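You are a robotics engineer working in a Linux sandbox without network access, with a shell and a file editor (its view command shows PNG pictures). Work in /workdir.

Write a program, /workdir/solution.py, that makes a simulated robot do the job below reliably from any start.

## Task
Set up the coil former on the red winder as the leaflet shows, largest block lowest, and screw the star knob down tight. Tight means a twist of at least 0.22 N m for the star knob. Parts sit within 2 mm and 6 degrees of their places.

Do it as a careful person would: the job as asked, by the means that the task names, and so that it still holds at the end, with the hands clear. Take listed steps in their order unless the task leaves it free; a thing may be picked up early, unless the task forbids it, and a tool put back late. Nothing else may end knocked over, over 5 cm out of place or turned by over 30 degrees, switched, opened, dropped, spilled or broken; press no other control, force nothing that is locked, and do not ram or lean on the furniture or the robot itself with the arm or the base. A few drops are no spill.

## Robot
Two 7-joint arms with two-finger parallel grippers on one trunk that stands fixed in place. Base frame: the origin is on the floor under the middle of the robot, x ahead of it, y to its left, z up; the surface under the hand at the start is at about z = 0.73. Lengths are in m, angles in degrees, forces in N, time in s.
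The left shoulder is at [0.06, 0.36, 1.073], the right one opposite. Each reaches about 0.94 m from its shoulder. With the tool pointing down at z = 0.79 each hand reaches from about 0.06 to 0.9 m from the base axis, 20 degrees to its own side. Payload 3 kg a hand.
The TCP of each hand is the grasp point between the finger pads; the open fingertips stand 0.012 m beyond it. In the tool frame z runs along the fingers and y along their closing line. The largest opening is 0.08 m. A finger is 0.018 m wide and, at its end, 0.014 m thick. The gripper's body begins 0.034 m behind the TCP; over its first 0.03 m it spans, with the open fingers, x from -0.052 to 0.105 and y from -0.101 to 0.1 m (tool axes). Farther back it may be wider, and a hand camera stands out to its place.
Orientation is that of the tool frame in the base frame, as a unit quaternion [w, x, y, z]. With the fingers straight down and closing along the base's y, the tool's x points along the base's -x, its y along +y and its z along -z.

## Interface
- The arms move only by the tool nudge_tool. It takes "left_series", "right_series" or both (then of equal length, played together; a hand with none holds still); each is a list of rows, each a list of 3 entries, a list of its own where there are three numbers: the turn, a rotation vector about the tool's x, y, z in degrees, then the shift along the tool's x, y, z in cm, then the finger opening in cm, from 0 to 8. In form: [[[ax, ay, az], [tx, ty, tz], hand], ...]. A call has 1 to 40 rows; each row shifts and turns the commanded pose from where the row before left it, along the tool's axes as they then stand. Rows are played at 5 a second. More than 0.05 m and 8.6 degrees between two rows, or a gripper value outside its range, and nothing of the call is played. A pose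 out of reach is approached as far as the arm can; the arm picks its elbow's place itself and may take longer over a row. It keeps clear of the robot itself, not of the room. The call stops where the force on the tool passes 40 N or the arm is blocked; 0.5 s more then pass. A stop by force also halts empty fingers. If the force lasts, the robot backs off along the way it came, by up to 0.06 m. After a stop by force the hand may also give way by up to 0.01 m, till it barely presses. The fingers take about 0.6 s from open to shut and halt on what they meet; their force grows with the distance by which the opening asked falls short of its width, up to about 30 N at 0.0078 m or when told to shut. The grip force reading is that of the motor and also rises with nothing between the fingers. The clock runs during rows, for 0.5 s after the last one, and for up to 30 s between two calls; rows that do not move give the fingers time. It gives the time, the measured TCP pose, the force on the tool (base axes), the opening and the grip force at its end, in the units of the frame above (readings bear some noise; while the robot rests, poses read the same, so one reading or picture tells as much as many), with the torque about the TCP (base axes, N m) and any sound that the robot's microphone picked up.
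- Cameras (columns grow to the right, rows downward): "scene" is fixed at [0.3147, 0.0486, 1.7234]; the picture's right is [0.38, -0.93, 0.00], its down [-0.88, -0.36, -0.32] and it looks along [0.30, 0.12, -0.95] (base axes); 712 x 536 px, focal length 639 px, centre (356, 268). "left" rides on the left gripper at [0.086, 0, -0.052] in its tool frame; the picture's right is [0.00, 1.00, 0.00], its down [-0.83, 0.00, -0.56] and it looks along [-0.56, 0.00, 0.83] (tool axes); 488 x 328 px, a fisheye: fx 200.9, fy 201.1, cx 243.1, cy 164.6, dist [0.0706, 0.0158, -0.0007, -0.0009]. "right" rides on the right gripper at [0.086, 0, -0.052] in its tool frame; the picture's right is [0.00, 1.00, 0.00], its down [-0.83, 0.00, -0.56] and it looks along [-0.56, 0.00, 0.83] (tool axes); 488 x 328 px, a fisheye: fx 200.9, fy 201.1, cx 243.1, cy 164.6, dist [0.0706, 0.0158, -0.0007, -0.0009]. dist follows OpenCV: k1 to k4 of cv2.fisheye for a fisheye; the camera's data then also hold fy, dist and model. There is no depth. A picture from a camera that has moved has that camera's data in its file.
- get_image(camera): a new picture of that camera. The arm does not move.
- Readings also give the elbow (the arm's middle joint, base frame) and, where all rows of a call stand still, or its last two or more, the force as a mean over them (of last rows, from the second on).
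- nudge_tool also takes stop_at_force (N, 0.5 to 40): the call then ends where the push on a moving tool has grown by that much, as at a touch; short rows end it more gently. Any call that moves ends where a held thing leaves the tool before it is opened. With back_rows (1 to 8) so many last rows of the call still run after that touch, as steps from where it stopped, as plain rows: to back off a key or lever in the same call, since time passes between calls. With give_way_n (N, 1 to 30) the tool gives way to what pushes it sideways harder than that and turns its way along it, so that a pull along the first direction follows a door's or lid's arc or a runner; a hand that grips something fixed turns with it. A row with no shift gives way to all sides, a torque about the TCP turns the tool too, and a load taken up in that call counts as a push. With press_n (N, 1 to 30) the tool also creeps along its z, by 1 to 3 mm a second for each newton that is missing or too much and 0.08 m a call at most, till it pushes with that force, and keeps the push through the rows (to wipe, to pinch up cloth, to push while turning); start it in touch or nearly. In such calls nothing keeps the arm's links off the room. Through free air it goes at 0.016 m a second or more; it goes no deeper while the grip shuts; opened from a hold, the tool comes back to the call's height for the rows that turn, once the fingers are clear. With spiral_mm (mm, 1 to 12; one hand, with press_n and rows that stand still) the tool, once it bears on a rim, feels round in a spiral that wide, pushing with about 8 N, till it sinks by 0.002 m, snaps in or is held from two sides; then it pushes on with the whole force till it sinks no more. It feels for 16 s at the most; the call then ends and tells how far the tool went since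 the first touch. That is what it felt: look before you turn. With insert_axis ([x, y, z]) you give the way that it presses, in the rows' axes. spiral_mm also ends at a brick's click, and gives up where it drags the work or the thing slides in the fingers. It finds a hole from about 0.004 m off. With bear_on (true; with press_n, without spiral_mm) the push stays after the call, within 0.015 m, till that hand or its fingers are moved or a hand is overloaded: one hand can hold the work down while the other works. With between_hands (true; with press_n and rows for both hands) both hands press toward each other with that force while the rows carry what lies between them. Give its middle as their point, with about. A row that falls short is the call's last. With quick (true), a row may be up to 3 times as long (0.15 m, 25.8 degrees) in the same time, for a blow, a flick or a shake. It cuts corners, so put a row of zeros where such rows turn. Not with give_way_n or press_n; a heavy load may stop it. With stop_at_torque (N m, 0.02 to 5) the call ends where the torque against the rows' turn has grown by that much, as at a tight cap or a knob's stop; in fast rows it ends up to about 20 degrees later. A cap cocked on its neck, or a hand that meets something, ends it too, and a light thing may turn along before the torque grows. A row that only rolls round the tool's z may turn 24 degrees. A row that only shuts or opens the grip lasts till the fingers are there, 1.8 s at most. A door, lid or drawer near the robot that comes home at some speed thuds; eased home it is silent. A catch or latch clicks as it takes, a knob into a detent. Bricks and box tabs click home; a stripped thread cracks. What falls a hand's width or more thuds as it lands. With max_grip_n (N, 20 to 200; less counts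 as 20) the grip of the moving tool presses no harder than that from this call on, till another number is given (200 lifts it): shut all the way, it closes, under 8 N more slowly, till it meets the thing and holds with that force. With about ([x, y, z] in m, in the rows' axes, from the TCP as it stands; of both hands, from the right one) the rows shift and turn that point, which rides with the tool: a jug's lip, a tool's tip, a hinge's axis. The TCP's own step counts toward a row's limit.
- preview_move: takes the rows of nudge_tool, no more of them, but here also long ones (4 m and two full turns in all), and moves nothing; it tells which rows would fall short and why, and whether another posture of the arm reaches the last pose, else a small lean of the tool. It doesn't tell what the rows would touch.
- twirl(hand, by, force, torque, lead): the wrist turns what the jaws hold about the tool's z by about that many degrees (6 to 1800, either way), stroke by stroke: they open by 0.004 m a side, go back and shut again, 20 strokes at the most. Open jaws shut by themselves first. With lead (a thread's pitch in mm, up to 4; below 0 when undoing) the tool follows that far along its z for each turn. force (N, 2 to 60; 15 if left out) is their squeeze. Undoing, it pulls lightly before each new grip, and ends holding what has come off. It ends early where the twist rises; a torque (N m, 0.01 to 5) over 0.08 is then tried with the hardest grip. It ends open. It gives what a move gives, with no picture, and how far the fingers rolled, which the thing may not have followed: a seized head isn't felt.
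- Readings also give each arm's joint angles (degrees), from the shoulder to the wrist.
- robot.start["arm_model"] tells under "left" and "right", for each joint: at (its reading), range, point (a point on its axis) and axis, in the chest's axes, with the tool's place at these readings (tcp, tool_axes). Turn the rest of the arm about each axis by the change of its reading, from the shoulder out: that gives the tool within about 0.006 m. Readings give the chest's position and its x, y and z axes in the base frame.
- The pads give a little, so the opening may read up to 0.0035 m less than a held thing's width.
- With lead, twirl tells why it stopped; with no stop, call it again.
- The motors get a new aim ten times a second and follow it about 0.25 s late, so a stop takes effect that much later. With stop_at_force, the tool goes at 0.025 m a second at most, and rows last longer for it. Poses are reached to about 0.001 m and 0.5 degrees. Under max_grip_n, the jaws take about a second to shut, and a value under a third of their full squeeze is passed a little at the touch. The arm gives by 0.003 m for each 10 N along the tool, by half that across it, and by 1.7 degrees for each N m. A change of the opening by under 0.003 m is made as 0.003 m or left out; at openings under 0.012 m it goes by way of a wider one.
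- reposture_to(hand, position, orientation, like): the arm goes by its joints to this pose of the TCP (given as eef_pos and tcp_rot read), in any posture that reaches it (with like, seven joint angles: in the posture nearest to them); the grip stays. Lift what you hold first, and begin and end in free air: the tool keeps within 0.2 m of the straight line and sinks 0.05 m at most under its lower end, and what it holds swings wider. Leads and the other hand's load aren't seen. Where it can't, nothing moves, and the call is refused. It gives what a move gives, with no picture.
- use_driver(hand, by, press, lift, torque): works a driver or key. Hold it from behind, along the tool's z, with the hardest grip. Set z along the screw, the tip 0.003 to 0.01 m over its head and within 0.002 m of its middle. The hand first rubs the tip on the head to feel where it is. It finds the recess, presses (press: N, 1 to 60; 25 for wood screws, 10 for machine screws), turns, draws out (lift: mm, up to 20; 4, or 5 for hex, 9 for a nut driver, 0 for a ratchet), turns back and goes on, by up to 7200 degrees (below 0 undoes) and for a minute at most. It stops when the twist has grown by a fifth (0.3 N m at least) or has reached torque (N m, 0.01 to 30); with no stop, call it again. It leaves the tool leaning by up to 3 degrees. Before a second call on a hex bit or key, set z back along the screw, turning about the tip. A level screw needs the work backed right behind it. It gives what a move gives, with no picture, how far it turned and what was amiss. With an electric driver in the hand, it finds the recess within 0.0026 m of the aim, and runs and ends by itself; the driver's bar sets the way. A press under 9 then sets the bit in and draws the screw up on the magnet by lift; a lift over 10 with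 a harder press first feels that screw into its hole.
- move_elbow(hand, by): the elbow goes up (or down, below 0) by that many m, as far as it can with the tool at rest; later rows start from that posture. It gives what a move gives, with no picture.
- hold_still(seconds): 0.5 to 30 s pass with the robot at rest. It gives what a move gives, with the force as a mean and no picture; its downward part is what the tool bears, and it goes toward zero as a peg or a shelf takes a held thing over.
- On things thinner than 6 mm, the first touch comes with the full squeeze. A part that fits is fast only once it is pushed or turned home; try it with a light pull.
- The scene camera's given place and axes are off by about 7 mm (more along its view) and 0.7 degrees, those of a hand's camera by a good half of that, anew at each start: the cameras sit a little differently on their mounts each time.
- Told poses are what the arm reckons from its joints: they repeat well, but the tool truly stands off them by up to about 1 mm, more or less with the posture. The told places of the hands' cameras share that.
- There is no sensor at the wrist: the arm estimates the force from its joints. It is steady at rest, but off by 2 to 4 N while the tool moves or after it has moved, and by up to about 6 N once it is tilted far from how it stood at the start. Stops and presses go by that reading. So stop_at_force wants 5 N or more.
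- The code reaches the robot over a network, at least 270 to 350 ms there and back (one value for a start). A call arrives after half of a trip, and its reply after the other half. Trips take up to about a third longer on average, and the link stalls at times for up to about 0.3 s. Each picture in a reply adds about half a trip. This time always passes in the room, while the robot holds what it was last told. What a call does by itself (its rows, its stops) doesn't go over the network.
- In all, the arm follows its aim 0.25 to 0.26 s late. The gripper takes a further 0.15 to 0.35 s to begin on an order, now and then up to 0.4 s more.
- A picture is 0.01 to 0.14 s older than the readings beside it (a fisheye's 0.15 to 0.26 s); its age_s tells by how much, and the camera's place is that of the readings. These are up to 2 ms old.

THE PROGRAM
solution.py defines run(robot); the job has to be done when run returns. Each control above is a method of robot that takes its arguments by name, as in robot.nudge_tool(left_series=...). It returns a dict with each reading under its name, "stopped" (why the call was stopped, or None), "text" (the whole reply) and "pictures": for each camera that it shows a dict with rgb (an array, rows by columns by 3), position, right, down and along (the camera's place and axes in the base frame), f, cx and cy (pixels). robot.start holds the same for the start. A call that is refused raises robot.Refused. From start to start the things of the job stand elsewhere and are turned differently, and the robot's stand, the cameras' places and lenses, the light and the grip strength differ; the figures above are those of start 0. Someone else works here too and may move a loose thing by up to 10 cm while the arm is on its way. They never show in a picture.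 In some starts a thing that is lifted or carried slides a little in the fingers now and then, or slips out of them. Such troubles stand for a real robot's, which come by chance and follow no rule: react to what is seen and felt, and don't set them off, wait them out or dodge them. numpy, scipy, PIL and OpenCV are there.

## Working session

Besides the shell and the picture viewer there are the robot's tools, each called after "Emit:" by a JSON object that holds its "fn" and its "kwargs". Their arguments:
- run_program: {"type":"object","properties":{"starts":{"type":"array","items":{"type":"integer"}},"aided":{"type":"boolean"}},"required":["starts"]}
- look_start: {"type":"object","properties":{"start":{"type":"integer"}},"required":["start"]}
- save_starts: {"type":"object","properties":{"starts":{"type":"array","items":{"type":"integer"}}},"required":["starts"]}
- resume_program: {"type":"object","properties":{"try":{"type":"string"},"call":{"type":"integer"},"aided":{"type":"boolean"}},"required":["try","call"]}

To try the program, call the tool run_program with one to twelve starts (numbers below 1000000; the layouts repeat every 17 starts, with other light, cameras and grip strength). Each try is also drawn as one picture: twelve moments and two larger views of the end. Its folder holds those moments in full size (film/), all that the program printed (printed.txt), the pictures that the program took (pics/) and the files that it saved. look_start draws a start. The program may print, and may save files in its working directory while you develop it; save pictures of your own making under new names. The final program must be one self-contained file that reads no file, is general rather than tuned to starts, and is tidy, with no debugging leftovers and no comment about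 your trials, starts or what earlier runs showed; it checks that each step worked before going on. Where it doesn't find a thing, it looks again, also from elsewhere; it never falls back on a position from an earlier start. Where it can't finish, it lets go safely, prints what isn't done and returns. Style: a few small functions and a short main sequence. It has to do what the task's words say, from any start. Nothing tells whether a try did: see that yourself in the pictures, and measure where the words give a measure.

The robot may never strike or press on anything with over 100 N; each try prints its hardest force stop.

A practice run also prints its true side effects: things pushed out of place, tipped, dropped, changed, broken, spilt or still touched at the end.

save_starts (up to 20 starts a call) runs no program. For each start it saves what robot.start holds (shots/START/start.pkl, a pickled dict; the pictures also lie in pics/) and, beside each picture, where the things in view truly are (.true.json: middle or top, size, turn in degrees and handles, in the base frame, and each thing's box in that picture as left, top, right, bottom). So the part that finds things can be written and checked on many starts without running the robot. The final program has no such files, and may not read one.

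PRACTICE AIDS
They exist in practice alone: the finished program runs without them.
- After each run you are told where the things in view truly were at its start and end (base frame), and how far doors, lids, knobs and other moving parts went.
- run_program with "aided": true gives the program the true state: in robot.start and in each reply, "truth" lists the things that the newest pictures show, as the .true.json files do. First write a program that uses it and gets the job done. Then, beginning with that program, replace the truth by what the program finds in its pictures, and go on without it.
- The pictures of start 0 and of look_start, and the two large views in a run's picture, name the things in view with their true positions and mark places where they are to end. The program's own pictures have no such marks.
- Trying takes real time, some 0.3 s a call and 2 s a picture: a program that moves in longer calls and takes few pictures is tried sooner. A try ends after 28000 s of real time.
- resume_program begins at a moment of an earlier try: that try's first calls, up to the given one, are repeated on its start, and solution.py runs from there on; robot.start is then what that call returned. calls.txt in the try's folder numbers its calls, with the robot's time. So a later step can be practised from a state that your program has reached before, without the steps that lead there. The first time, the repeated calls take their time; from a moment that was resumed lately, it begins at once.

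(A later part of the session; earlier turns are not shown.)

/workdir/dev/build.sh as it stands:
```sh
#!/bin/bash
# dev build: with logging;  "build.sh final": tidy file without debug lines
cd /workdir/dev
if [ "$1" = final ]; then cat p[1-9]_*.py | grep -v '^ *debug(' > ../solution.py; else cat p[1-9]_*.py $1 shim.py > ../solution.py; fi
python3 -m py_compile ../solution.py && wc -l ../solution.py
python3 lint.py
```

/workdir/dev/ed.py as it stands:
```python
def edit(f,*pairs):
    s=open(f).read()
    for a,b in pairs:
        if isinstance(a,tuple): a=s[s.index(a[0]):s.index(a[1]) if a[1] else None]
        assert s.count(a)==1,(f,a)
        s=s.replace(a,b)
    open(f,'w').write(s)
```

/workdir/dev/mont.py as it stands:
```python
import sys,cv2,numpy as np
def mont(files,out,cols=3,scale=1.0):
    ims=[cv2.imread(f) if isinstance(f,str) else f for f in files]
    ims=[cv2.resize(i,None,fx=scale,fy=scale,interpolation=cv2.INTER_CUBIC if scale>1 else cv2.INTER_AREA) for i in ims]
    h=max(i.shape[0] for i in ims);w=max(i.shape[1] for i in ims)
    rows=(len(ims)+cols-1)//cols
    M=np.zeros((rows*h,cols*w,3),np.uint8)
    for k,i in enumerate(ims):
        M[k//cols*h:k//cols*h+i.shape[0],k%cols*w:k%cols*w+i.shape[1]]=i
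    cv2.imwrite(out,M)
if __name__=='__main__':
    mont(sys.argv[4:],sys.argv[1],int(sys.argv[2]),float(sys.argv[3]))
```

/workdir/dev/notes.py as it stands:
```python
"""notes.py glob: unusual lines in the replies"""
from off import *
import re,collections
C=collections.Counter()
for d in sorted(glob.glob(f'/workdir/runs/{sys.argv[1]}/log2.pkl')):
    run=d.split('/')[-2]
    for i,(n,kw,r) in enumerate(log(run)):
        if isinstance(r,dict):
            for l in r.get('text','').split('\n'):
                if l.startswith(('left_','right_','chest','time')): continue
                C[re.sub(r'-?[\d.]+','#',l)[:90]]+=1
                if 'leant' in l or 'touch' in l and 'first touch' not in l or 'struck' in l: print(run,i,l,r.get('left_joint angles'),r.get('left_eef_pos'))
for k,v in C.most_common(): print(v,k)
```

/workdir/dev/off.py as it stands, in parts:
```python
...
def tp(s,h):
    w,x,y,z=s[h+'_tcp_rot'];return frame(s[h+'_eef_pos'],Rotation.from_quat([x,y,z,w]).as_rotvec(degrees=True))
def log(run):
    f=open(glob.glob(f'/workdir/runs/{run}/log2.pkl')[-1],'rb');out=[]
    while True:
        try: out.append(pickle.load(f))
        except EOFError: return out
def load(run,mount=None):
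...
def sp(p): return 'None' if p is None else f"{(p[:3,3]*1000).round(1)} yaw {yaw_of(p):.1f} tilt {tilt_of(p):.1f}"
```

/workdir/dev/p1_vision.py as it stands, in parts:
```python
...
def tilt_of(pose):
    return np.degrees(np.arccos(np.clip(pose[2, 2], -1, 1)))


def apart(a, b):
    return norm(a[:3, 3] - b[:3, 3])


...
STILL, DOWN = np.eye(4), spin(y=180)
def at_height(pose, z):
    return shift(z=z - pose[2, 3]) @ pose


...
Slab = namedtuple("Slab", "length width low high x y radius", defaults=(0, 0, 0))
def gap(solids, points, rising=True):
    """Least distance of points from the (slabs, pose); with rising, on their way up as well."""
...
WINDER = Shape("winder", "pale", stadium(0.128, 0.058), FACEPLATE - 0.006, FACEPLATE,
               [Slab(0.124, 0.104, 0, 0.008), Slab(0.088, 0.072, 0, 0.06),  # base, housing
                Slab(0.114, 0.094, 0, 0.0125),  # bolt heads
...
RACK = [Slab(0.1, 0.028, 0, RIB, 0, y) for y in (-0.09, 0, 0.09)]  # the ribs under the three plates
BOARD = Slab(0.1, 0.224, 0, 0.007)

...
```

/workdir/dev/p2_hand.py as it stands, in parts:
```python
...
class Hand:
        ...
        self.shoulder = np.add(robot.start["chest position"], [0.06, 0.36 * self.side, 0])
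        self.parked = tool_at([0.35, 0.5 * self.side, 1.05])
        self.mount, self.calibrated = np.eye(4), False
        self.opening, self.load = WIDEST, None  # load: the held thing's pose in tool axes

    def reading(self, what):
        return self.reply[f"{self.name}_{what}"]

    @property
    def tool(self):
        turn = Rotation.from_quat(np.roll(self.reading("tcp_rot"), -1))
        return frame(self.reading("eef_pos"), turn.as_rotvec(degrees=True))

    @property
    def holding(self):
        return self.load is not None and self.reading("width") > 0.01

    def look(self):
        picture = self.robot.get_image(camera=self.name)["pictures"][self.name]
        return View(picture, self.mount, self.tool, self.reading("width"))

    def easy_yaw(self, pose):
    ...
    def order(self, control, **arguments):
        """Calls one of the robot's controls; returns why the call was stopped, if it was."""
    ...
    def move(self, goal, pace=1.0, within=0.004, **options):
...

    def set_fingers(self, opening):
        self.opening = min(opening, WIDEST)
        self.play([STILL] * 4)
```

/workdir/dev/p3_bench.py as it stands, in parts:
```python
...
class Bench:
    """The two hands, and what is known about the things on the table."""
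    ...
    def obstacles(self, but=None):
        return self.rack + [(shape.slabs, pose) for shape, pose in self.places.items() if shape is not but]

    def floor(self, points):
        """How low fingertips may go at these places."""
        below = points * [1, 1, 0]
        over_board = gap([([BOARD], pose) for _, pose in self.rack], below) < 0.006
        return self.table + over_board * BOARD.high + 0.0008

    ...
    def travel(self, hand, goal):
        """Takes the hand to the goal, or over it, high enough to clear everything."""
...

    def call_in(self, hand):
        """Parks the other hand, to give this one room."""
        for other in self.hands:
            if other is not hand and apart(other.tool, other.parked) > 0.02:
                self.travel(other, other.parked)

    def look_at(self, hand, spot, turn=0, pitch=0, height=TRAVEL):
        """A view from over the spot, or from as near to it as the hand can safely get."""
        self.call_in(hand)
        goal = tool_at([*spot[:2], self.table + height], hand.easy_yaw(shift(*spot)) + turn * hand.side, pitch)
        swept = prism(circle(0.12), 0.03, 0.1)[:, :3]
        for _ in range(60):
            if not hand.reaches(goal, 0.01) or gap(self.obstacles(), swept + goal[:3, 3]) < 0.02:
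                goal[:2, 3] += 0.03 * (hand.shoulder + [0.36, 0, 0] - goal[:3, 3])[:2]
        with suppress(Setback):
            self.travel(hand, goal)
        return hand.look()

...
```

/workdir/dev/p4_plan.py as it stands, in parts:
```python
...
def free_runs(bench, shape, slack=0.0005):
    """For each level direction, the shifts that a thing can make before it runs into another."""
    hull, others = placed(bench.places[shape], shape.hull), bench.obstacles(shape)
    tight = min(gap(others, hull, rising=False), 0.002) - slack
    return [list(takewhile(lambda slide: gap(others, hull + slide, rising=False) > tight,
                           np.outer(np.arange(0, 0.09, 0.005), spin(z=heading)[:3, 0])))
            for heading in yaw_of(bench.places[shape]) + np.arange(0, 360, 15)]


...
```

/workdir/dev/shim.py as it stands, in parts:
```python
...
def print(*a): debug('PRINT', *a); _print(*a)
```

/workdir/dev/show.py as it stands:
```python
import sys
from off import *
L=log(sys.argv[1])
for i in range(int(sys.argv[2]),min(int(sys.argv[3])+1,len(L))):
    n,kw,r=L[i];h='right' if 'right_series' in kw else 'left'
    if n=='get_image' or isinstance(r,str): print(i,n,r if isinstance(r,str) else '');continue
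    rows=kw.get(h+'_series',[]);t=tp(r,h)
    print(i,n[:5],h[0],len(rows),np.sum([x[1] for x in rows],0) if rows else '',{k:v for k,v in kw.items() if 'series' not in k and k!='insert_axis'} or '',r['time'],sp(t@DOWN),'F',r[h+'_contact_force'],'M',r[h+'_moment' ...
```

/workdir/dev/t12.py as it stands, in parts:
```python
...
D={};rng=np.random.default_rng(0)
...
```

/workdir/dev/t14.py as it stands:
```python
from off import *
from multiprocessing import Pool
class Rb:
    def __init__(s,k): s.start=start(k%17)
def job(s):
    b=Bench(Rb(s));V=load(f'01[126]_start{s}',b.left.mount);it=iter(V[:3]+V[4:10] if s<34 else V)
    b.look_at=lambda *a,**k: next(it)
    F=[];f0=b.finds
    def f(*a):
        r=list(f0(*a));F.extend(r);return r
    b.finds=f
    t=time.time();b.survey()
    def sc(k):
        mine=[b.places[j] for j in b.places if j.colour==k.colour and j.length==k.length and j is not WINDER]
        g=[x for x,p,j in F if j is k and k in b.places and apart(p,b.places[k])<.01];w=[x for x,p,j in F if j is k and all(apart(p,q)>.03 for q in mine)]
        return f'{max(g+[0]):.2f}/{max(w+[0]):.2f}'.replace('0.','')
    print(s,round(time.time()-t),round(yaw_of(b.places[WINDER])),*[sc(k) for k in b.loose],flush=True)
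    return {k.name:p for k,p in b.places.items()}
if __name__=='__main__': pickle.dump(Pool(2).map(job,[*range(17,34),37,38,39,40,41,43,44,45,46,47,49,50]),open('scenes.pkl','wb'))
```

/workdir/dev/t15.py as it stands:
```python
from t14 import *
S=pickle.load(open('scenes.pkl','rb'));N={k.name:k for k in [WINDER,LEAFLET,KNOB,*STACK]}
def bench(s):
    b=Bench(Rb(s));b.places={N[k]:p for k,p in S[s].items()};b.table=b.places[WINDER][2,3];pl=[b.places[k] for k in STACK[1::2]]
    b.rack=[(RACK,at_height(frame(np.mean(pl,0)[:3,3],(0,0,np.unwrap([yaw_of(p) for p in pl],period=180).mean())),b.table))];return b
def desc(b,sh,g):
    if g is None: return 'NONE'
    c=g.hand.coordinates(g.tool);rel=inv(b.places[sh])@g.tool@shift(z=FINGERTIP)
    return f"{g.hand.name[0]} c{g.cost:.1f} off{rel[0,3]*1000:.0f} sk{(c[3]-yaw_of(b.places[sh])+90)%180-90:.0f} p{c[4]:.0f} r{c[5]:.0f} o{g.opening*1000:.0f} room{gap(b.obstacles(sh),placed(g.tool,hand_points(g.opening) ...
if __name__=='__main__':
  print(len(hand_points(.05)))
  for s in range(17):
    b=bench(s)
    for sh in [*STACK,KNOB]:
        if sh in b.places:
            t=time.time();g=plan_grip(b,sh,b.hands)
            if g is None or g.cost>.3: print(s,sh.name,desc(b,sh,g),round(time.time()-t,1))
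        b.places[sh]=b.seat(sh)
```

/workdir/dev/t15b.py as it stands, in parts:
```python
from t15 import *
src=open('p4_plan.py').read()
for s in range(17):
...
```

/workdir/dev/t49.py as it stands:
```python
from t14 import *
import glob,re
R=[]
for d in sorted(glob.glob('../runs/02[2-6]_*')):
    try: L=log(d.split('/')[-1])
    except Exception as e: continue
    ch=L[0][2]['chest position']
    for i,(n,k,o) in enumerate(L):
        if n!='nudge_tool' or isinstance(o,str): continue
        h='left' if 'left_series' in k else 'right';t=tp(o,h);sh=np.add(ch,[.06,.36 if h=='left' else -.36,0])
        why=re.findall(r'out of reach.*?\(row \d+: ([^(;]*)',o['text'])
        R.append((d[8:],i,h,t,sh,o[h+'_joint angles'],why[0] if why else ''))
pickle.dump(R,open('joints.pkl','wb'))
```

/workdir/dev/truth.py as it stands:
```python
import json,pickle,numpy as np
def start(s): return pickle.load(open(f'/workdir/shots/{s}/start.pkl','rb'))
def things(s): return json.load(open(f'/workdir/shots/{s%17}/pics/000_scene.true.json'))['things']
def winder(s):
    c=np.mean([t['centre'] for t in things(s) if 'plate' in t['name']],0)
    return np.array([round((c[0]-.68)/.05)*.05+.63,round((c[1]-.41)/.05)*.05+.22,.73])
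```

```bash
cd /workdir/dev; cat > jl.py <<'EOF'
import sys,re
from off import *
L=log(sys.argv[1])
for i in range(int(sys.argv[2]),int(sys.argv[3])+1):
    n,k,o=L[i]
    if n!='get_image' and 'right_series' not in k: print(i,len(k.get('left_series',[])),sp(tp(o,'left')@DOWN),np.round(o['left_joint angles']).astype(int).tolist(),re.findall(r'out of reach.*?\(row \d+: ([^(;]*)',o['text']))
EOF
for s in 36 37; do grep -B4 -A3 -m1 "fell short" ../runs/028_start$s/debug.txt | cut -c1-110; done;  grep -v -E "confirm|seat| load|sank" ../runs/028_start41/debug.txt | cut -c1-100 | head -14;  grep -A22 "DROP cheek" ../runs/028_start41/debug.txt | grep -v -E "confirm|seat| load|sank" | cut -c1-100
```

```text
156 load 0.789 (-2.1 0.5 -4.5 y0.0 t0.6) was (-1.9 0.2 -4.4 y-0.1 t0.5) 0.0569
158 threaded 37.2 short 1 entry 38 (0.6 0.1 -0.8 y-0.4 t0.3) None
164 seat second divider 0.794 (-0.4 -0.0 -0.2 y0.2 t0.9)
164 grip left 0.146 [0.466 -0.16 0.746 -38.6 -0.001 -0.003] 0.048 [0 0 0]
167 PRINT Trying again: the left hand fell short.
179 likeliest small block 0.943 (466.7 -159.1 736.6 y-38.7 t0.0)
179 grip left 0.146 [0.467 -0.159 0.746 -38.7 -0.015 0.021] 0.048 [0 0 0]
182 PRINT Trying again: the left hand fell short.
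196 rest [0.6 -0.1 0.775 -49.3 0 40] (594.2 -105.1 766.5 y-50.0 t48.2)
199 rest [0.6 -0.1 0.775 -48.8 -0 40] (594.2 -105.2 766.5 y-49.4 t48.2)
227 likeliest small block 0.891 (707.6 -24.8 736.2 y-88.2 t0.1)
227 grip left 0.0312 [0.708 -0.025 0.745 -88.2 0.008 -0.097] 0.048 [0 0 0]
230 PRINT Trying again: the left hand fell short.
242 likeliest small block 0.88 (707.5 -25.1 736.2 y-88.3 t0.1)
242 grip left 0.0313 [0.707 -0.025 0.745 -88.3 -0.013 -0.112] 0.048 [0 0 0]
245 PRINT Trying again: the left hand fell short.
19 grip left 0.653 [0.781 0.272 0.749 9.28 7.8 -0.023] 0.064 [0 0 0]
21 grip left 0.653 [0.78 0.273 0.749 9.26 7.81 -0.018] 0.064 [0 0 0]
31 PRINT DROP large block [0.77 0.27 0.92]
31 PRINT Trying again: test drop.
38 likeliest large block 0.938 (763.2 270.2 737.3 y-176.9 t0.0)
38 grip left 0.561 [0.762 0.27 0.749 -177 4 0.001] 0.064 [0 0 0]
40 grip left 0.561 [0.762 0.27 0.749 -177 4.03 -0.002] 0.064 [0 0 0]
51 threaded 53.9 short 20 entry 74 (0.8 0.3 -20.0 y-0.1 t0.2) None
57 grip left 0.5 [0.59 0.461 0.749 -90.2 -0.091 -0.038] 0.078 [0 0 0]
59 grip left 0.334 [0.59 0.46 0.749 -90.2 -0.11 -0.046] 0.078 [0 0 0]
71 threaded 37.6 short 20 entry 58 (0.3 -0.2 -20.4 y-0.1 t0.3) None
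77 grip left 2.08 [0.673 0.131 0.745 -134 23.9 -0.062] 0.06 [0 0 0]
79 grip left 2.08 [0.673 0.131 0.745 -134 23.9 -0.059] 0.06 [0 0 0]
89 PRINT DROP medium block [0.64 0.24 0.93]
276 PRINT DROP cheek plate [0.72 0.41 0.93]
276 PRINT Trying again: test drop.
283 likeliest cheek plate 0.924 (769.3 384.9 742.3 y-113.7 t10.0)
283 grip left 0.177 [0.769 0.384 0.755 -114 8.47 5.41] 0.078 [0 0 0]
285 grip left 0.177 [0.77 0.384 0.755 -114 8.52 5.4] 0.078 [0 0 0]
293    t=1078.7 nudge_tool: stopped in row 7 (left hand): the held thing left the tool; the commande
293 PRINT Trying again: stopped in row 7 (left hand): the held thing left the tool; the commanded po
306 likeliest cheek plate 0.999 (744.9 339.5 732.2 y-65.3 t0.0)
306 grip left 4.44 [0.735 0.367 0.744 -90.3 -7.96 0.009] 0.08 [0 0 0]
308 grip left 4.49 [0.735 0.367 0.744 -90.3 -7.91 0.018] 0.08 [0 0 0]
316 rest [0.45 0.11 0.746 -90.6 -8 -0] (451.6 70.6 734.1 y-87.4 t0.2)
321 grip left 0.0158 [0.452 0.071 0.742 -87.7 -0 -0] 0.078 [0 0 0]
323 grip left 0.0165 [0.452 0.069 0.742 -88.2 0.047 -0.004] 0.078 [0 0 0]
331    t=1213.2 nudge_tool: stopped in row 10 (left hand): the held thing left the tool; the command
331 PRINT Trying again: stopped in row 10 (left hand): the held thing left the tool; the commanded p
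344 likeliest cheek plate 0.989 (513.3 231.0 732.3 y-140.8 t0.1)
344 grip left 0.25 [0.513 0.231 0.742 39.2 -0.075 0.009] 0.078 [0 0 0]
```

```bash
cd /workdir/dev; python3 jl.py 028_start36 1 182 | awk 'NR%9==0 || $1>158' | cut -c1-170; echo; python3 jl.py 028_start37 195 231 | cut -c1-170
```

```text
18 13 [678.6  76.2 927.2] yaw 50.3 tilt 0.2 [27, 32, -3, 95, 2, 54, 74] []
75 4 [449.9  49.7 748.3] yaw -99.7 tilt 0.3 [154, -57, -122, 128, -78, 46, -12] []
87 12 [680.3  70.4 924.6] yaw -14.8 tilt 10.1 [163, -59, -116, 79, -48, 82, 34] []
101 5 [679.9  69.6 844.3] yaw -89.4 tilt 0.6 [157, -67, -114, 90, -65, 69, -32] []
131 20 [479.7 132.3 747.1] yaw -89.1 tilt 0.3 [137, -63, -118, 131, -85, 52, -9] []
142 4 [680.2  69.3 925.2] yaw -105.2 tilt 10.0 [159, -61, -110, 88, -66, 81, -46] []
157 2 [679.4  67.9 924.2] yaw -89.6 tilt 0.6 [154, -63, -108, 90, -62, 74, -33] []
159 4 [678.8  68.  843.7] yaw -89.7 tilt 0.8 [156, -68, -113, 91, -67, 69, -32] []
160 5 [679.   68.  924.9] yaw -89.7 tilt 0.8 [154, -62, -108, 90, -62, 75, -33] []
161 5 [680.6  70.1 925.5] yaw -105.1 tilt 9.9 [159, -61, -110, 88, -66, 81, -46] []
163 12 [679.3  69.2 923.7] yaw -15.2 tilt 10.1 [163, -60, -116, 79, -49, 82, 34] []
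165 8 [551.6 -68.5 925.4] yaw -29.0 tilt 4.0 [164, -78, -92, 94, -75, 90, 48] ['joint 1 at its end ']
166 4 [550.3 -70.3 925. ] yaw -29.0 tilt 3.9 [164, -78, -92, 94, -75, 89, 48] ['joint 1 at its end ']
167 4 [549.7 -70.1 925.1] yaw -29.0 tilt 3.9 [164, -78, -92, 94, -75, 89, 48] ['joint 1 at its end ']
168 23 [549.2 -71.  926.1] yaw -31.1 tilt 3.6 [164, -78, -92, 94, -75, 89, 46] ['joint 1 at its end ']
169 22 [549.4 -70.9 926. ] yaw -33.4 tilt 3.4 [164, -77, -92, 94, -75, 89, 44] ['joint 1 at its end ']
170 22 [548.1 -71.3 926.1] yaw -35.7 tilt 3.4 [164, -77, -92, 95, -75, 89, 42] ['joint 1 at its end ']
172 8 [548.2 -71.2 927.2] yaw -36.7 tilt 3.3 [164, -77, -92, 94, -75, 89, 41] ['joint 1 at its end ']
173 8 [547.6 -72.4 927.1] yaw -37.1 tilt 3.3 [164, -77, -92, 94, -75, 89, 41] ['joint 1 at its end ']
174 8 [546.7 -72.3 927.2] yaw -38.2 tilt 3.0 [164, -78, -92, 95, -75, 89, 40] ['joint 1 at its end ']
176 9 [540.7 -76.7 928.7] yaw -34.2 tilt 2.7 [164, -80, -90, 96, -78, 91, 45] ['joint 1 at its end ']
177 9 [536.2 -80.5 929.5] yaw -30.8 tilt 2.3 [164, -78, -91, 96, -76, 88, 49] ['joint 1 at its end ']
178 8 [530.9 -84.  931.4] yaw -26.6 tilt 1.8 [164, -81, -89, 97, -79, 90, 54] ['joint 1 at its end ']
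180 4 [529.8 -84.3 931.3] yaw -26.7 tilt 1.8 [164, -79, -90, 97, -78, 89, 54] ['joint 1 at its end ']
181 4 [529.1 -85.5 931.2] yaw -26.7 tilt 1.8 [164, -79, -90, 97, -78, 89, 54] ['joint 1 at its end ']
182 4 [529.1 -85.4 931.3] yaw -26.7 tilt 1.8 [164, -79, -90, 97, -78, 89, 54] ['joint 1 at its end ']

195 2 [600.3 -77.1 983.6] yaw -49.3 tilt 37.6 [164, -82, -90, 76, -46, 85, 9] ['joint 1 at its end ']
196 2 [600.3 -77.1 983.6] yaw -49.3 tilt 37.6 [164, -82, -90, 76, -46, 85, 9] ['joint 1 at its end ']
197 2 [599.9 -77.1 982.8] yaw -49.3 tilt 37.6 [164, -82, -90, 76, -46, 85, 10] ['joint 1 at its end ']
198 2 [599.6 -77.4 982. ] yaw -49.3 tilt 37.6 [164, -82, -90, 76, -46, 85, 10] ['joint 1 at its end ']
199 2 [600.1 -78.5 982. ] yaw -48.8 tilt 38.1 [164, -83, -90, 76, -45, 85, 10] ['joint 1 at its end ']
200 2 [600.  -78.5 982. ] yaw -48.8 tilt 38.1 [164, -83, -90, 76, -45, 85, 10] ['joint 1 at its end ']
201 2 [600.  -78.5 982. ] yaw -48.8 tilt 38.1 [164, -83, -90, 76, -45, 85, 10] ['joint 1 at its end ']
202 2 [600.  -78.5 982. ] yaw -48.8 tilt 38.1 [164, -83, -90, 76, -45, 85, 10] ['joint 1 at its end ']
203 4 [600.  -78.5 982. ] yaw -48.8 tilt 38.1 [164, -83, -90, 76, -45, 85, 10] []
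204 23 [601.3 -77.1 982.1] yaw -49.5 tilt 37.6 [164, -82, -90, 75, -46, 85, 9] ['joint 1 at its end ']
205 23 [601.4 -75.9 981.2] yaw -49.3 tilt 37.6 [164, -82, -90, 76, -46, 85, 9] ['joint 1 at its end ']
206 23 [602.4 -74.4 981.1] yaw -49.3 tilt 37.6 [164, -82, -90, 76, -46, 85, 9] ['joint 1 at its end ']
208 9 [602.9 -74.2 981. ] yaw -49.8 tilt 37.1 [164, -82, -90, 75, -46, 86, 8] ['joint 1 at its end ']
209 9 [601.5 -71.9 978.5] yaw -50.8 tilt 34.8 [163, -81, -91, 77, -47, 85, 8] ['joint 1 at its end ']
210 9 [600.1 -71.3 976. ] yaw -52.1 tilt 32.3 [164, -80, -91, 77, -48, 86, 7] ['joint 1 at its end ']
212 16 [600.  -76.4 948.3] yaw 23.4 tilt 4.5 [164, -79, -90, 90, -80, 85, 97] ['joint 1 at its end ']
213 4 [600.9 -75.1 948.6] yaw 23.9 tilt 4.6 [164, -80, -89, 90, -81, 86, 97] ['joint 1 at its end ']
214 3 [600.9 -75.  948.6] yaw 24.4 tilt 4.7 [164, -80, -89, 90, -81, 86, 98] ['joint 1 at its end ']
216 26 [606.7 -71.5 948.5] yaw 16.6 tilt 4.3 [164, -77, -92, 89, -76, 84, 88] ['joint 1 at its end ']
217 26 [617.2 -63.3 948.6] yaw 0.9 tilt 4.3 [163, -80, -90, 87, -79, 87, 72] ['joint 1 at its end ']
218 24 [620.5 -61.  948.2] yaw -2.6 tilt 4.4 [164, -80, -90, 86, -79, 87, 67] ['joint 1 at its end ']
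220 10 [623.8 -59.5 948.2] yaw -4.4 tilt 4.0 [164, -80, -90, 85, -79, 88, 65] ['joint 1 at its end ']
221 9 [626.4 -56.9 948.5] yaw -5.6 tilt 4.0 [164, -80, -90, 85, -79, 88, 63] ['joint 1 at its end ']
222 9 [628.6 -55.9 948.5] yaw -7.0 tilt 4.0 [164, -80, -90, 85, -79, 88, 62] ['joint 1 at its end ']
224 8 [632.4 -53.1 948.6] yaw -4.4 tilt 4.0 [164, -80, -90, 84, -78, 88, 64] ['joint 1 at its end ']
225 8 [636.  -50.9 948.5] yaw -2.4 tilt 4.0 [164, -80, -90, 84, -78, 87, 65] ['joint 1 at its end ']
226 8 [638.3 -49.3 948.4] yaw -0.9 tilt 3.8 [164, -81, -89, 84, -80, 88, 67] ['joint 1 at its end ']
228 12 [640.9 -47.7 948.5] yaw -2.4 tilt 3.8 [164, -81, -89, 84, -80, 88, 65] ['joint 1 at its end ']
229 12 [642.7 -46.6 947.5] yaw -4.5 tilt 3.3 [164, -81, -89, 83, -80, 89, 62] ['joint 1 at its end ']
230 12 [645.2 -44.6 947.5] yaw -6.0 tilt 3.4 [164, -81, -89, 82, -80, 89, 61] ['joint 1 at its end ']
231 23 [647.7 -41.6 947.5] yaw -10.0 tilt 3.4 [164, -81, -89, 82, -80, 89, 56] ['joint 1 at its end ']
```

```bash
cd /workdir/dev; sed -i 's/02\[2-6\]/02[4-8]/' t49.py; python3 t49.py; python3 - <<'EOF'
from t14 import *
R=pickle.load(open('joints.pkl','rb'));D={}
for d,i,h,t,sh,q,why in R:
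    if tilt_of(t@DOWN)<12 and t[2,3]>.91: D.setdefault(d,[]).append(np.abs(q)[[0,2,4]])
print(' '.join(f"{d[1:3]}_{d[9:]}:{np.max(v,0).round().astype(int).tolist()}".replace(' ','') for d,v in D.items()))
EOF
cat > rt.py <<'EOF'


def run(robot):
    b = Bench(robot); h = b.left
    h.move(at_height(h.tool, 1.05))
    for like in ([0, 0, 0, 120, 0, 60, -45],):
        r = robot.reposture_to(hand="left", position=h.parked[:3, 3].tolist(), orientation=[0, 0, 1, 0], like=like)
        print(r["text"])
EOF
./build.sh rt.py
```

```text
24_18:[70,54,24] 24_19:[137,139,67] 24_22:[133,128,75] 24_23:[33,40,36] 24_24:[157,125,67] 24_25:[30,47,24] 24_27:[150,132,48] 24_29:[44,54,37] 25_51:[23,33,23] 25_52:[41,40,26] 25_53:[117,145,47] 25_54:[23,32,24] 25_56:[57,57,38] 25_57:[138,133,68] 25_59:[17,28,20] 25_61:[36,29,23] 25_62:[80,49,43] 25_63:[23,34,24] 25_64:[52,28,22] 25_66:[80,49,44] 26_108:[70,47,31] 26_69:[26,31,23] 26_70:[86,48,33] 26_71:[22,33,24] 26_73:[91,70,70] 26_74:[81,51,35] 26_76:[23,34,23] 26_79:[70,46,39] 26_80:[23,34,23] 26_83:[87,54,45] 26_86:[38,31,24] 26_91:[63,41,30] 27_17:[33,37,29] 27_19:[135,134,71] 27_20:[164,129,87] 27_21:[53,65,34] 27_22:[129,136,68] 27_23:[69,45,31] 27_25:[131,129,59] 27_26:[41,76,46] 27_28:[80,64,43] 27_30:[47,40,29] 27_31:[56,55,40] 27_33:[72,75,61] 28_34:[31,40,30] 28_35:[70,95,64] 28_36:[164,116,80] 28_37:[164,126,84] 28_39:[89,66,44] 28_41:[127,140,61] 28_43:[152,117,64] 28_44:[64,46,35] 28_45:[72,47,40] 28_46:[54,54,41] 28_49:[88,56,46] 28_50:[73,61,37]
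1249 ../solution.py
unused [] long []
```

Emit:
{"fn": "resume_program", "kwargs": {"try": "028_start36", "call": 87, "aided": true}}

```text
start 36: the program ran to its end; ended at 263 s after 2 calls; force stops 0; side effects: none; picture: runs/029_start36/film.png
truly, at the start (base frame, m): large former block middle [0.781, -0.113, 0.738], turned 81.0 degrees; divider plate middle [0.64, 0.26, 0.746], turned -90.0 degrees; medium former block middle [0.764, 0.009, 0.738], turned 85.0 degrees; divider plate middle [0.722, 0.259, 0.746], turned -90.0 degrees; small former block middle [0.467, -0.159, 0.738], turned 142.0 degrees; cheek plate middle [0.82, 0.26, 0.747], turned -90.0 degrees; star knob middle [0.616, 0.005, 0.741], turned 31.0 degrees
truly, at the end (base frame, m): large former block middle [0.68, 0.07, 0.81], turned 91.0 degrees; divider plate middle [0.64, 0.26, 0.746], turned -90.0 degrees; medium former block middle [0.764, 0.009, 0.738], turned 85.0 degrees; divider plate middle [0.722, 0.259, 0.746], turned -90.0 degrees; small former block middle [0.467, -0.159, 0.738], turned 142.0 degrees; cheek plate middle [0.82, 0.26, 0.747], turned -90.0 degrees; star knob middle [0.616, 0.005, 0.741], turned 31.0 degrees
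time: 263.1
left_eef_pos: [0.3504, 0.5005, 1.0501]
left_tcp_rot: [-0.001, 0.001, 1.0, 0.0]
left_contact_force: [-0.6, 1.0, -0.3]
left_moment: [-0.29, 0.03, 0.09]
left_width: 0.0799
left_gripper_force: 0.0
left_joint angles: [-25.6, -40.4, -0.2, 158.8, -0.2, 61.7, -25.7]
left_elbow: [-0.0679, 0.2989, 1.3669]
right_eef_pos: [0.349, -0.4996, 1.0503]
right_tcp_rot: [-0.002, 0.001, 1.0, -0.002]
right_contact_force: [0.0, 1.9, -0.5]
right_moment: [-0.15, 0.09, -0.19]
right_width: 0.0799
right_gripper_force: 0.0
right_joint angles: [9.7, -48.1, -33.1, 157.7, -26.3, 67.8, -3.0]
right_elbow: [-0.1191, -0.436, 1.3349]
chest position: [-0.0, -0.0002, 1.073]
chest axes: [[1.0, 0.0, 0.0001], [0.0, 1.0, 0.0], [-0.0001, 0.0, 1.0]]
calls 2 real 3 cpu 0
```

```bash
cd /workdir/dev; cat > e.py <<'EOF'
from ed import edit
edit('p2_hand.py',
('''    def look(self):''','''    @property
    def wound_up(self):
        """Whether the elbow has swung so far aside that the shoulder may run into its stop."""
        return abs(self.reading("joint angles")[2]) > 75

    def look(self):'''),
('''    def set_fingers(''','''    def unwind(self):
        with suppress(Setback):
            self.order(self.robot.reposture_to, hand=self.name, position=self.reading("eef_pos"),
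                       orientation=self.reading("tcp_rot"), like=[0, 0, 0, 120, 0, 60, -45])

    def set_fingers('''))
edit('p3_bench.py',
(("    def call_in(","    def look_at("),'''    def call_in(self, hand):
        """Parks the other hand, to give this one room; an arm that is wound up is set straight back there."""
        for other in self.hands:
            if apart(other.tool, other.parked) > 0.02 and (other is not hand or other.wound_up):
                self.travel(other, other.parked)
                if other.wound_up:
                    other.unwind()

'''))
EOF
python3 e.py; ./build.sh; python3 show.py 028_start41 288 293 | cut -c1-200;python3 show.py 028_start41 326 332 | cut -c1-200; python3 - <<'EOF'
from off import *
import glob
for d in sorted(glob.glob('../runs/028*')):
    L=log(d[8:])
    print(d[-2:],[(i,l[:60]) for i,(n,k,o) in enumerate(L) if isinstance(o,dict) for l in o.get('text','').split('\n') if 'thud' in l or 'sound' in l][:8])
EOF
```

```text
1253 ../solution.py
unused [] long []
288 nudge l 21 [-0.52  0.22  2.96] {'stop_at_force': 8} 1067.4 [769.3 383.1 754.3] yaw -113.9 tilt 10.2 F [-0.7, -0.7, 2.1] M [0.05, 0.0, 0.08] 0.0784 
289 nudge l 4 [0. 0. 0.]  1069.4 [769.3 383.1 754.8] yaw -113.4 tilt 9.7 F [-2.0, -1.6, 2.2] M [0.19, -0.19, -0.07] 0.0572 
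290 nudge l 5 [ 0.59 -0.34 -3.94] {'stop_at_force': 15} 1072.0 [769.6 383.9 794.3] yaw -113.4 tilt 9.7 F [-2.1, -1.4, -1.0] M [0.26, -0.19, -0.11] 0.0572 
291 nudge l 10 [  2.07  -1.19 -13.91]  1074.8 [770.3 382.8 936.7] yaw -113.5 tilt 9.8 F [-1.4, -1.4, -0.3] M [0.22, -0.07, -0.15] 0.0572 
292 get_image 
293 nudge l 7 [-14.1  -10.9   -0.32]  1078.7 [630.4 269.4 932.8] yaw -89.5 tilt 2.3 F [0.5, -0.9, -0.3] M [0.2, 0.12, -0.05] 0.0 stopped in row 7 (left hand): the held thing left the tool; 
326 nudge l 21 [-0.01 -0.01  3.  ] {'stop_at_force': 8} 1201.1 [451.8  68.6 742.7] yaw -88.2 tilt 0.5 F [-2.1, -1.5, 2.6] M [0.23, -0.12, -0.04] 0.08 
327 nudge l 4 [0. 0. 0.]  1203.1 [451.7  68.7 742.7] yaw -88.1 tilt 0.5 F [-1.7, -2.0, 1.0] M [0.12, -0.21, -0.08] 0.0572 
328 nudge l 5 [-0.02  0.02 -4.  ] {'stop_at_force': 15} 1205.7 [451.3  68.5 782.7] yaw -88.2 tilt 0.5 F [-1.4, -1.3, -2.2] M [0.27, -0.06, -0.16] 0.0572 
329 nudge l 11 [ -0.08   0.08 -14.23]  1208.7 [452.6  68.5 924.7] yaw -88.2 tilt 0.4 F [-1.3, -2.7, -0.7] M [0.26, -0.15, -0.14] 0.0571 
330 get_image 
331 nudge l 10 [19.73 18.06 -0.11]  1213.2 [630.  268.6 924.7] yaw -90.3 tilt 0.8 F [-2.3, -1.0, 1.2] M [0.12, -0.2, -0.12] 0.0043 stopped in row 10 (left hand): the held thing left the tool;
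332 nudge l 4 [0. 0. 0.]  1215.2 [629.8 268.4 924.9] yaw -90.3 tilt 0.7 F [-2.3, -0.2, 1.6] M [0.05, -0.2, -0.08] 0.024 
34 [(47, 'heard: thud'), (135, 'heard: thud'), (195, 'heard: thud'), (213, 'heard: thud')]
35 [(263, 'heard: thud'), (300, 'heard: thud'), (416, 'heard: thud')]
36 [(44, 'heard: thud')]
37 [(158, 'heard: thud'), (203, 'heard: thud')]
39 [(162, 'heard: thud'), (197, 'heard: thud'), (254, 'heard: thud, thud, thud')]
41 [(30, 'heard: thud'), (88, 'heard: thud'), (275, 'heard: thud'), (393, 'heard: thud')]
43 [(87, 'heard: thud'), (217, 'heard: thud'), (344, 'heard: thud'), (403, 'heard: thud')]
44 [(83, 'heard: thud'), (181, 'heard: thud')]
45 [(209, 'heard: thud'), (228, 'heard: thud')]
46 [(130, 'heard: thud'), (169, 'heard: thud'), (227, 'heard: thud, thud'), (228, 'heard: thud')]
49 [(68, 'heard: thud')]
50 [(100, 'heard: thud'), (139, 'heard: thud'), (206, 'heard: thud'), (285, 'heard: thud'), (478, 'heard: thud'), (500, 'heard: thud'), (518, 'heard: thud')]
```

```bash
cd /workdir/runs; grep -A40 "DROP medium" 028_start35/debug.txt | grep -E "likeliest|push| grip [lr]" | head -22 | cut -c1-100; echo; grep -A50 "DROP cheek" 028_start50/debug.txt | grep -E "likeliest|push| grip [lr]" | head -24| cut -c1-100; cd ../dev; python3 notes.py '02[678]*' | tail -12 | cut -c1-200
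```

```text
108 likeliest medium block 0.916 (813.4 182.7 737.2 y-106.0 t0.0)
108 push left [0.804 0.118 0.744 0 -0 -0] [0.001 0.065 0]
121 likeliest medium block 0.902 (811.1 244.1 737.2 y-101.4 t0.0)
121 push left [0.807 0.179 0.744 0 -0 -0] [-0.005 0.085 0]
134 likeliest medium block 0.871 (805.3 314.7 737.2 y-101.6 t0.0)
134 push left [0.801 0.25 0.744 0 -0 -0] [-0.005 0.085 0]
146 likeliest medium block 0.888 (805.3 314.9 737.3 y-102.4 t0.0)
146 push left [0.8 0.25 0.744 0 -0 -0] [-0.004 0.085 0]
158 likeliest medium block 0.875 (805.5 315.1 737.2 y-103.0 t0.0)
158 push left [0.799 0.25 0.744 0 -0 -0] [-0.003 0.085 0]
170 likeliest medium block 0.883 (805.6 315.4 737.3 y-103.7 t0.0)
170 push left [0.798 0.25 0.744 0 -0 -0] [-0.002 0.085 0]
182 likeliest medium block 0.884 (805.2 315.6 737.2 y-104.6 t0.0)
182 push left [0.797 0.251 0.744 0 -0 -0] [-0.001 0.085 0]
194 likeliest medium block 0.884 (805.6 315.7 737.2 y-105.2 t0.0)
194 push left [0.797 0.251 0.744 0 -0 -0] [0 0.085 0]
206 likeliest medium block 0.918 (806.1 315.9 737.3 y-105.3 t0.0)
206 push left [0.797 0.251 0.744 0 -0 -0] [0 0.085 0]
219 likeliest medium block 0.914 (840.9 360.0 737.3 y-147.9 t0.0)
219 grip left 7.44 [0.825 0.352 0.746 7.05 -4.03 -0.002] 0.067 [0.007 0.029 0]
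221 grip left 7.61 [0.827 0.353 0.746 -2.66 -4.04 0.012] 0.073 [0.007 0.029 0]

293 likeliest cheek plate 0.656 (694.0 207.3 757.4 y111.8 t89.8)
305 likeliest cheek plate 0.716 (694.1 206.9 757.3 y111.7 t90.0)
305 grip left 15 [0.682 0.233 0.783 -61.3 -28 0] 0.033 [0.004 -0.009 0]
307 grip left 15 [0.682 0.233 0.783 -61.3 -28 0] 0.033 [0.004 -0.009 0]
319 likeliest cheek plate 0.702 (694.8 207.3 757.9 y118.7 t89.9)
331 likeliest cheek plate 0.692 (694.8 207.0 757.5 y118.7 t89.8)
331 grip left 15.8 [0.673 0.243 0.783 -54.3 -32 0] 0.033 [0 0 0]
333 grip left 15.8 [0.673 0.243 0.783 -54.3 -32 0] 0.033 [0 0 0]
345 likeliest cheek plate 0.692 (697.6 209.2 757.0 y-53.9 t89.7)
357 likeliest cheek plate 0.726 (697.3 209.1 757.5 y126.0 t89.8)
357 grip left 14.5 [0.711 0.204 0.778 -29 28 8] 0.061 [0 0 0]
359 grip left 14.5 [0.711 0.204 0.778 -29 28 8] 0.061 [0 0 0]
371 likeliest cheek plate 0.928 (713.4 235.4 739.9 y-17.7 t12.0)
371 push left [0.795 0.222 0.744 0 -0 -0] [-0.085 0.004 0]
384 likeliest cheek plate 0.928 (639.8 230.0 734.4 y-11.0 t5.2)
384 push left [0.558 0.241 0.752 -90 -16 -0] [0.083 -0.016 -0]
397 likeliest cheek plate 0.974 (690.7 223.9 731.7 y-11.2 t0.0)
397 push left [0.77 0.233 0.744 0 -0 -0] [-0.043 -0.014 0]
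409 likeliest cheek plate 0.983 (654.2 220.5 731.5 y-16.4 t0.1)
409 push left [0.734 0.222 0.743 -150 -0 -0] [-0.034 -0.008 0]
421 likeliest cheek plate 0.981 (639.7 220.5 731.6 y-16.6 t0.2)
421 push left [0.558 0.227 0.746 -90 -16 -0] [0.085 -0.002 -0]
434 likeliest cheek plate 0.99 (717.4 211.5 731.7 y-30.5 t0.0)
434 grip left 3.25 [0.739 0.199 0.743 -30.5 8.02 0.014] 0.078 [0.007 -0.007 0]
75 strokes: #
62 stopped in row # (left hand): it sank and bears again, or is held from two sides; the comm
59 heard: thud
45 left hand out of reach, approached as far as the arm can: row # (row #: joint #, # at its 
31 left hand out of reach, approached as far as the arm can: row # (row #: the arm would meet
25 stopped: the twist at the wrist rose to the torque asked for
12 stopped in row # (left hand): the force on the tool changed by as much as was asked; the c
11 stopped in row # (left hand): the held thing left the tool; the commanded pose is now the 
2 heard: thud, thud, thud
2 heard: thud, thud
1 stopped in row # (right hand): the force on the tool changed by as much as was asked; the 
1 stopped in row # (left hand): the force on the tool passed its limit at # N (the readings 
```

```bash
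cd /workdir/dev; cat > e.py <<'EOF'
from ed import edit
edit('p1_vision.py',
("Slab(0.124, 0.104, 0, 0.008)","Slab(0.124, 0.104, -0.01, 0.008)"),
("BOARD = Slab(0.1, 0.224, 0, 0.007)","BOARD = Slab(0.1, 0.224, -0.01, 0.007)"))
edit('p3_bench.py',
('''        below = points * [1, 1, 0]
        over_board = gap([([BOARD], pose) for _, pose in self.rack], below) < 0.006
''','''        over_board = gap(self.board(), points * [1, 1, 0]) < 0.006
'''),
('''    def floor(''','''    def board(self):
        return [([BOARD], pose) for _, pose in self.rack]

    def floor('''))
edit('p4_plan.py',
('''bench.obstacles(shape)
    tight =''','''bench.obstacles(shape) + bench.board()
    tight ='''))
EOF
python3 e.py; ./build.sh; python3 - <<'EOF'
from t14 import *
R=pickle.load(open('joints.pkl','rb'));S=set()
for d,i,h,t,sh,q,why in R:
    if why and (d,why) not in S and d>'026': print(d,i,h,t[:3,3].round(2),round(tilt_of(t@DOWN)),np.round(q).astype(int).tolist(),why[:60]);S.add((d,why))
EOF
python3 t15.py > b.txt; grep -E 'NONE|sl\[ *-?[1-9]' b.txt
```

```text
1255 ../solution.py
unused [] long []
026_start73 331 left [0.45 0.47 0.83] 41 [85, -44, -118, 168, 3, -33, -131] joint 6 at its end 
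026_start73 350 left [0.3  0.39 0.95] 0 [-64, -99, 69, 174, 70, 101, -188] joint 2, 4 at its end 
027_start20 237 left [ 0.48 -0.1   0.94] 0 [164, -76, -89, 103, -76, 88, -92] joint 1 at its end 
027_start20 277 left [ 0.3  -0.35  0.95] 0 [84, 46, -19, 71, 15, 66, -155] the arm would meet the other arm
027_start20 301 left [0.25 0.61 0.93] 0 [-164, 85, 103, 162, -76, 89, 94] the arm would meet the robot's body
028_start36 165 left [ 0.55 -0.07  0.93] 4 [164, -78, -92, 94, -75, 90, 48] joint 1 at its end 
028_start37 194 left [ 0.6  -0.08  0.98] 38 [164, -82, -90, 76, -46, 85, 9] joint 1 at its end 
2 medium block r c4.8 off19 sk7 p-16 r0 o58 room8 sl[ -5. -55.] 4.5
5 star knob l c2.3 off0 sk18 p4 r0 o55 room3 sl[ 2. 10.] 0.7
6 large block r c5.8 off31 sk20 p-0 r0 o70 room9 sl[34. -8.] 7.7
9 medium block l c0.4 off0 sk7 p0 r-0 o59 room9 sl[25.  3.] 0.3
```

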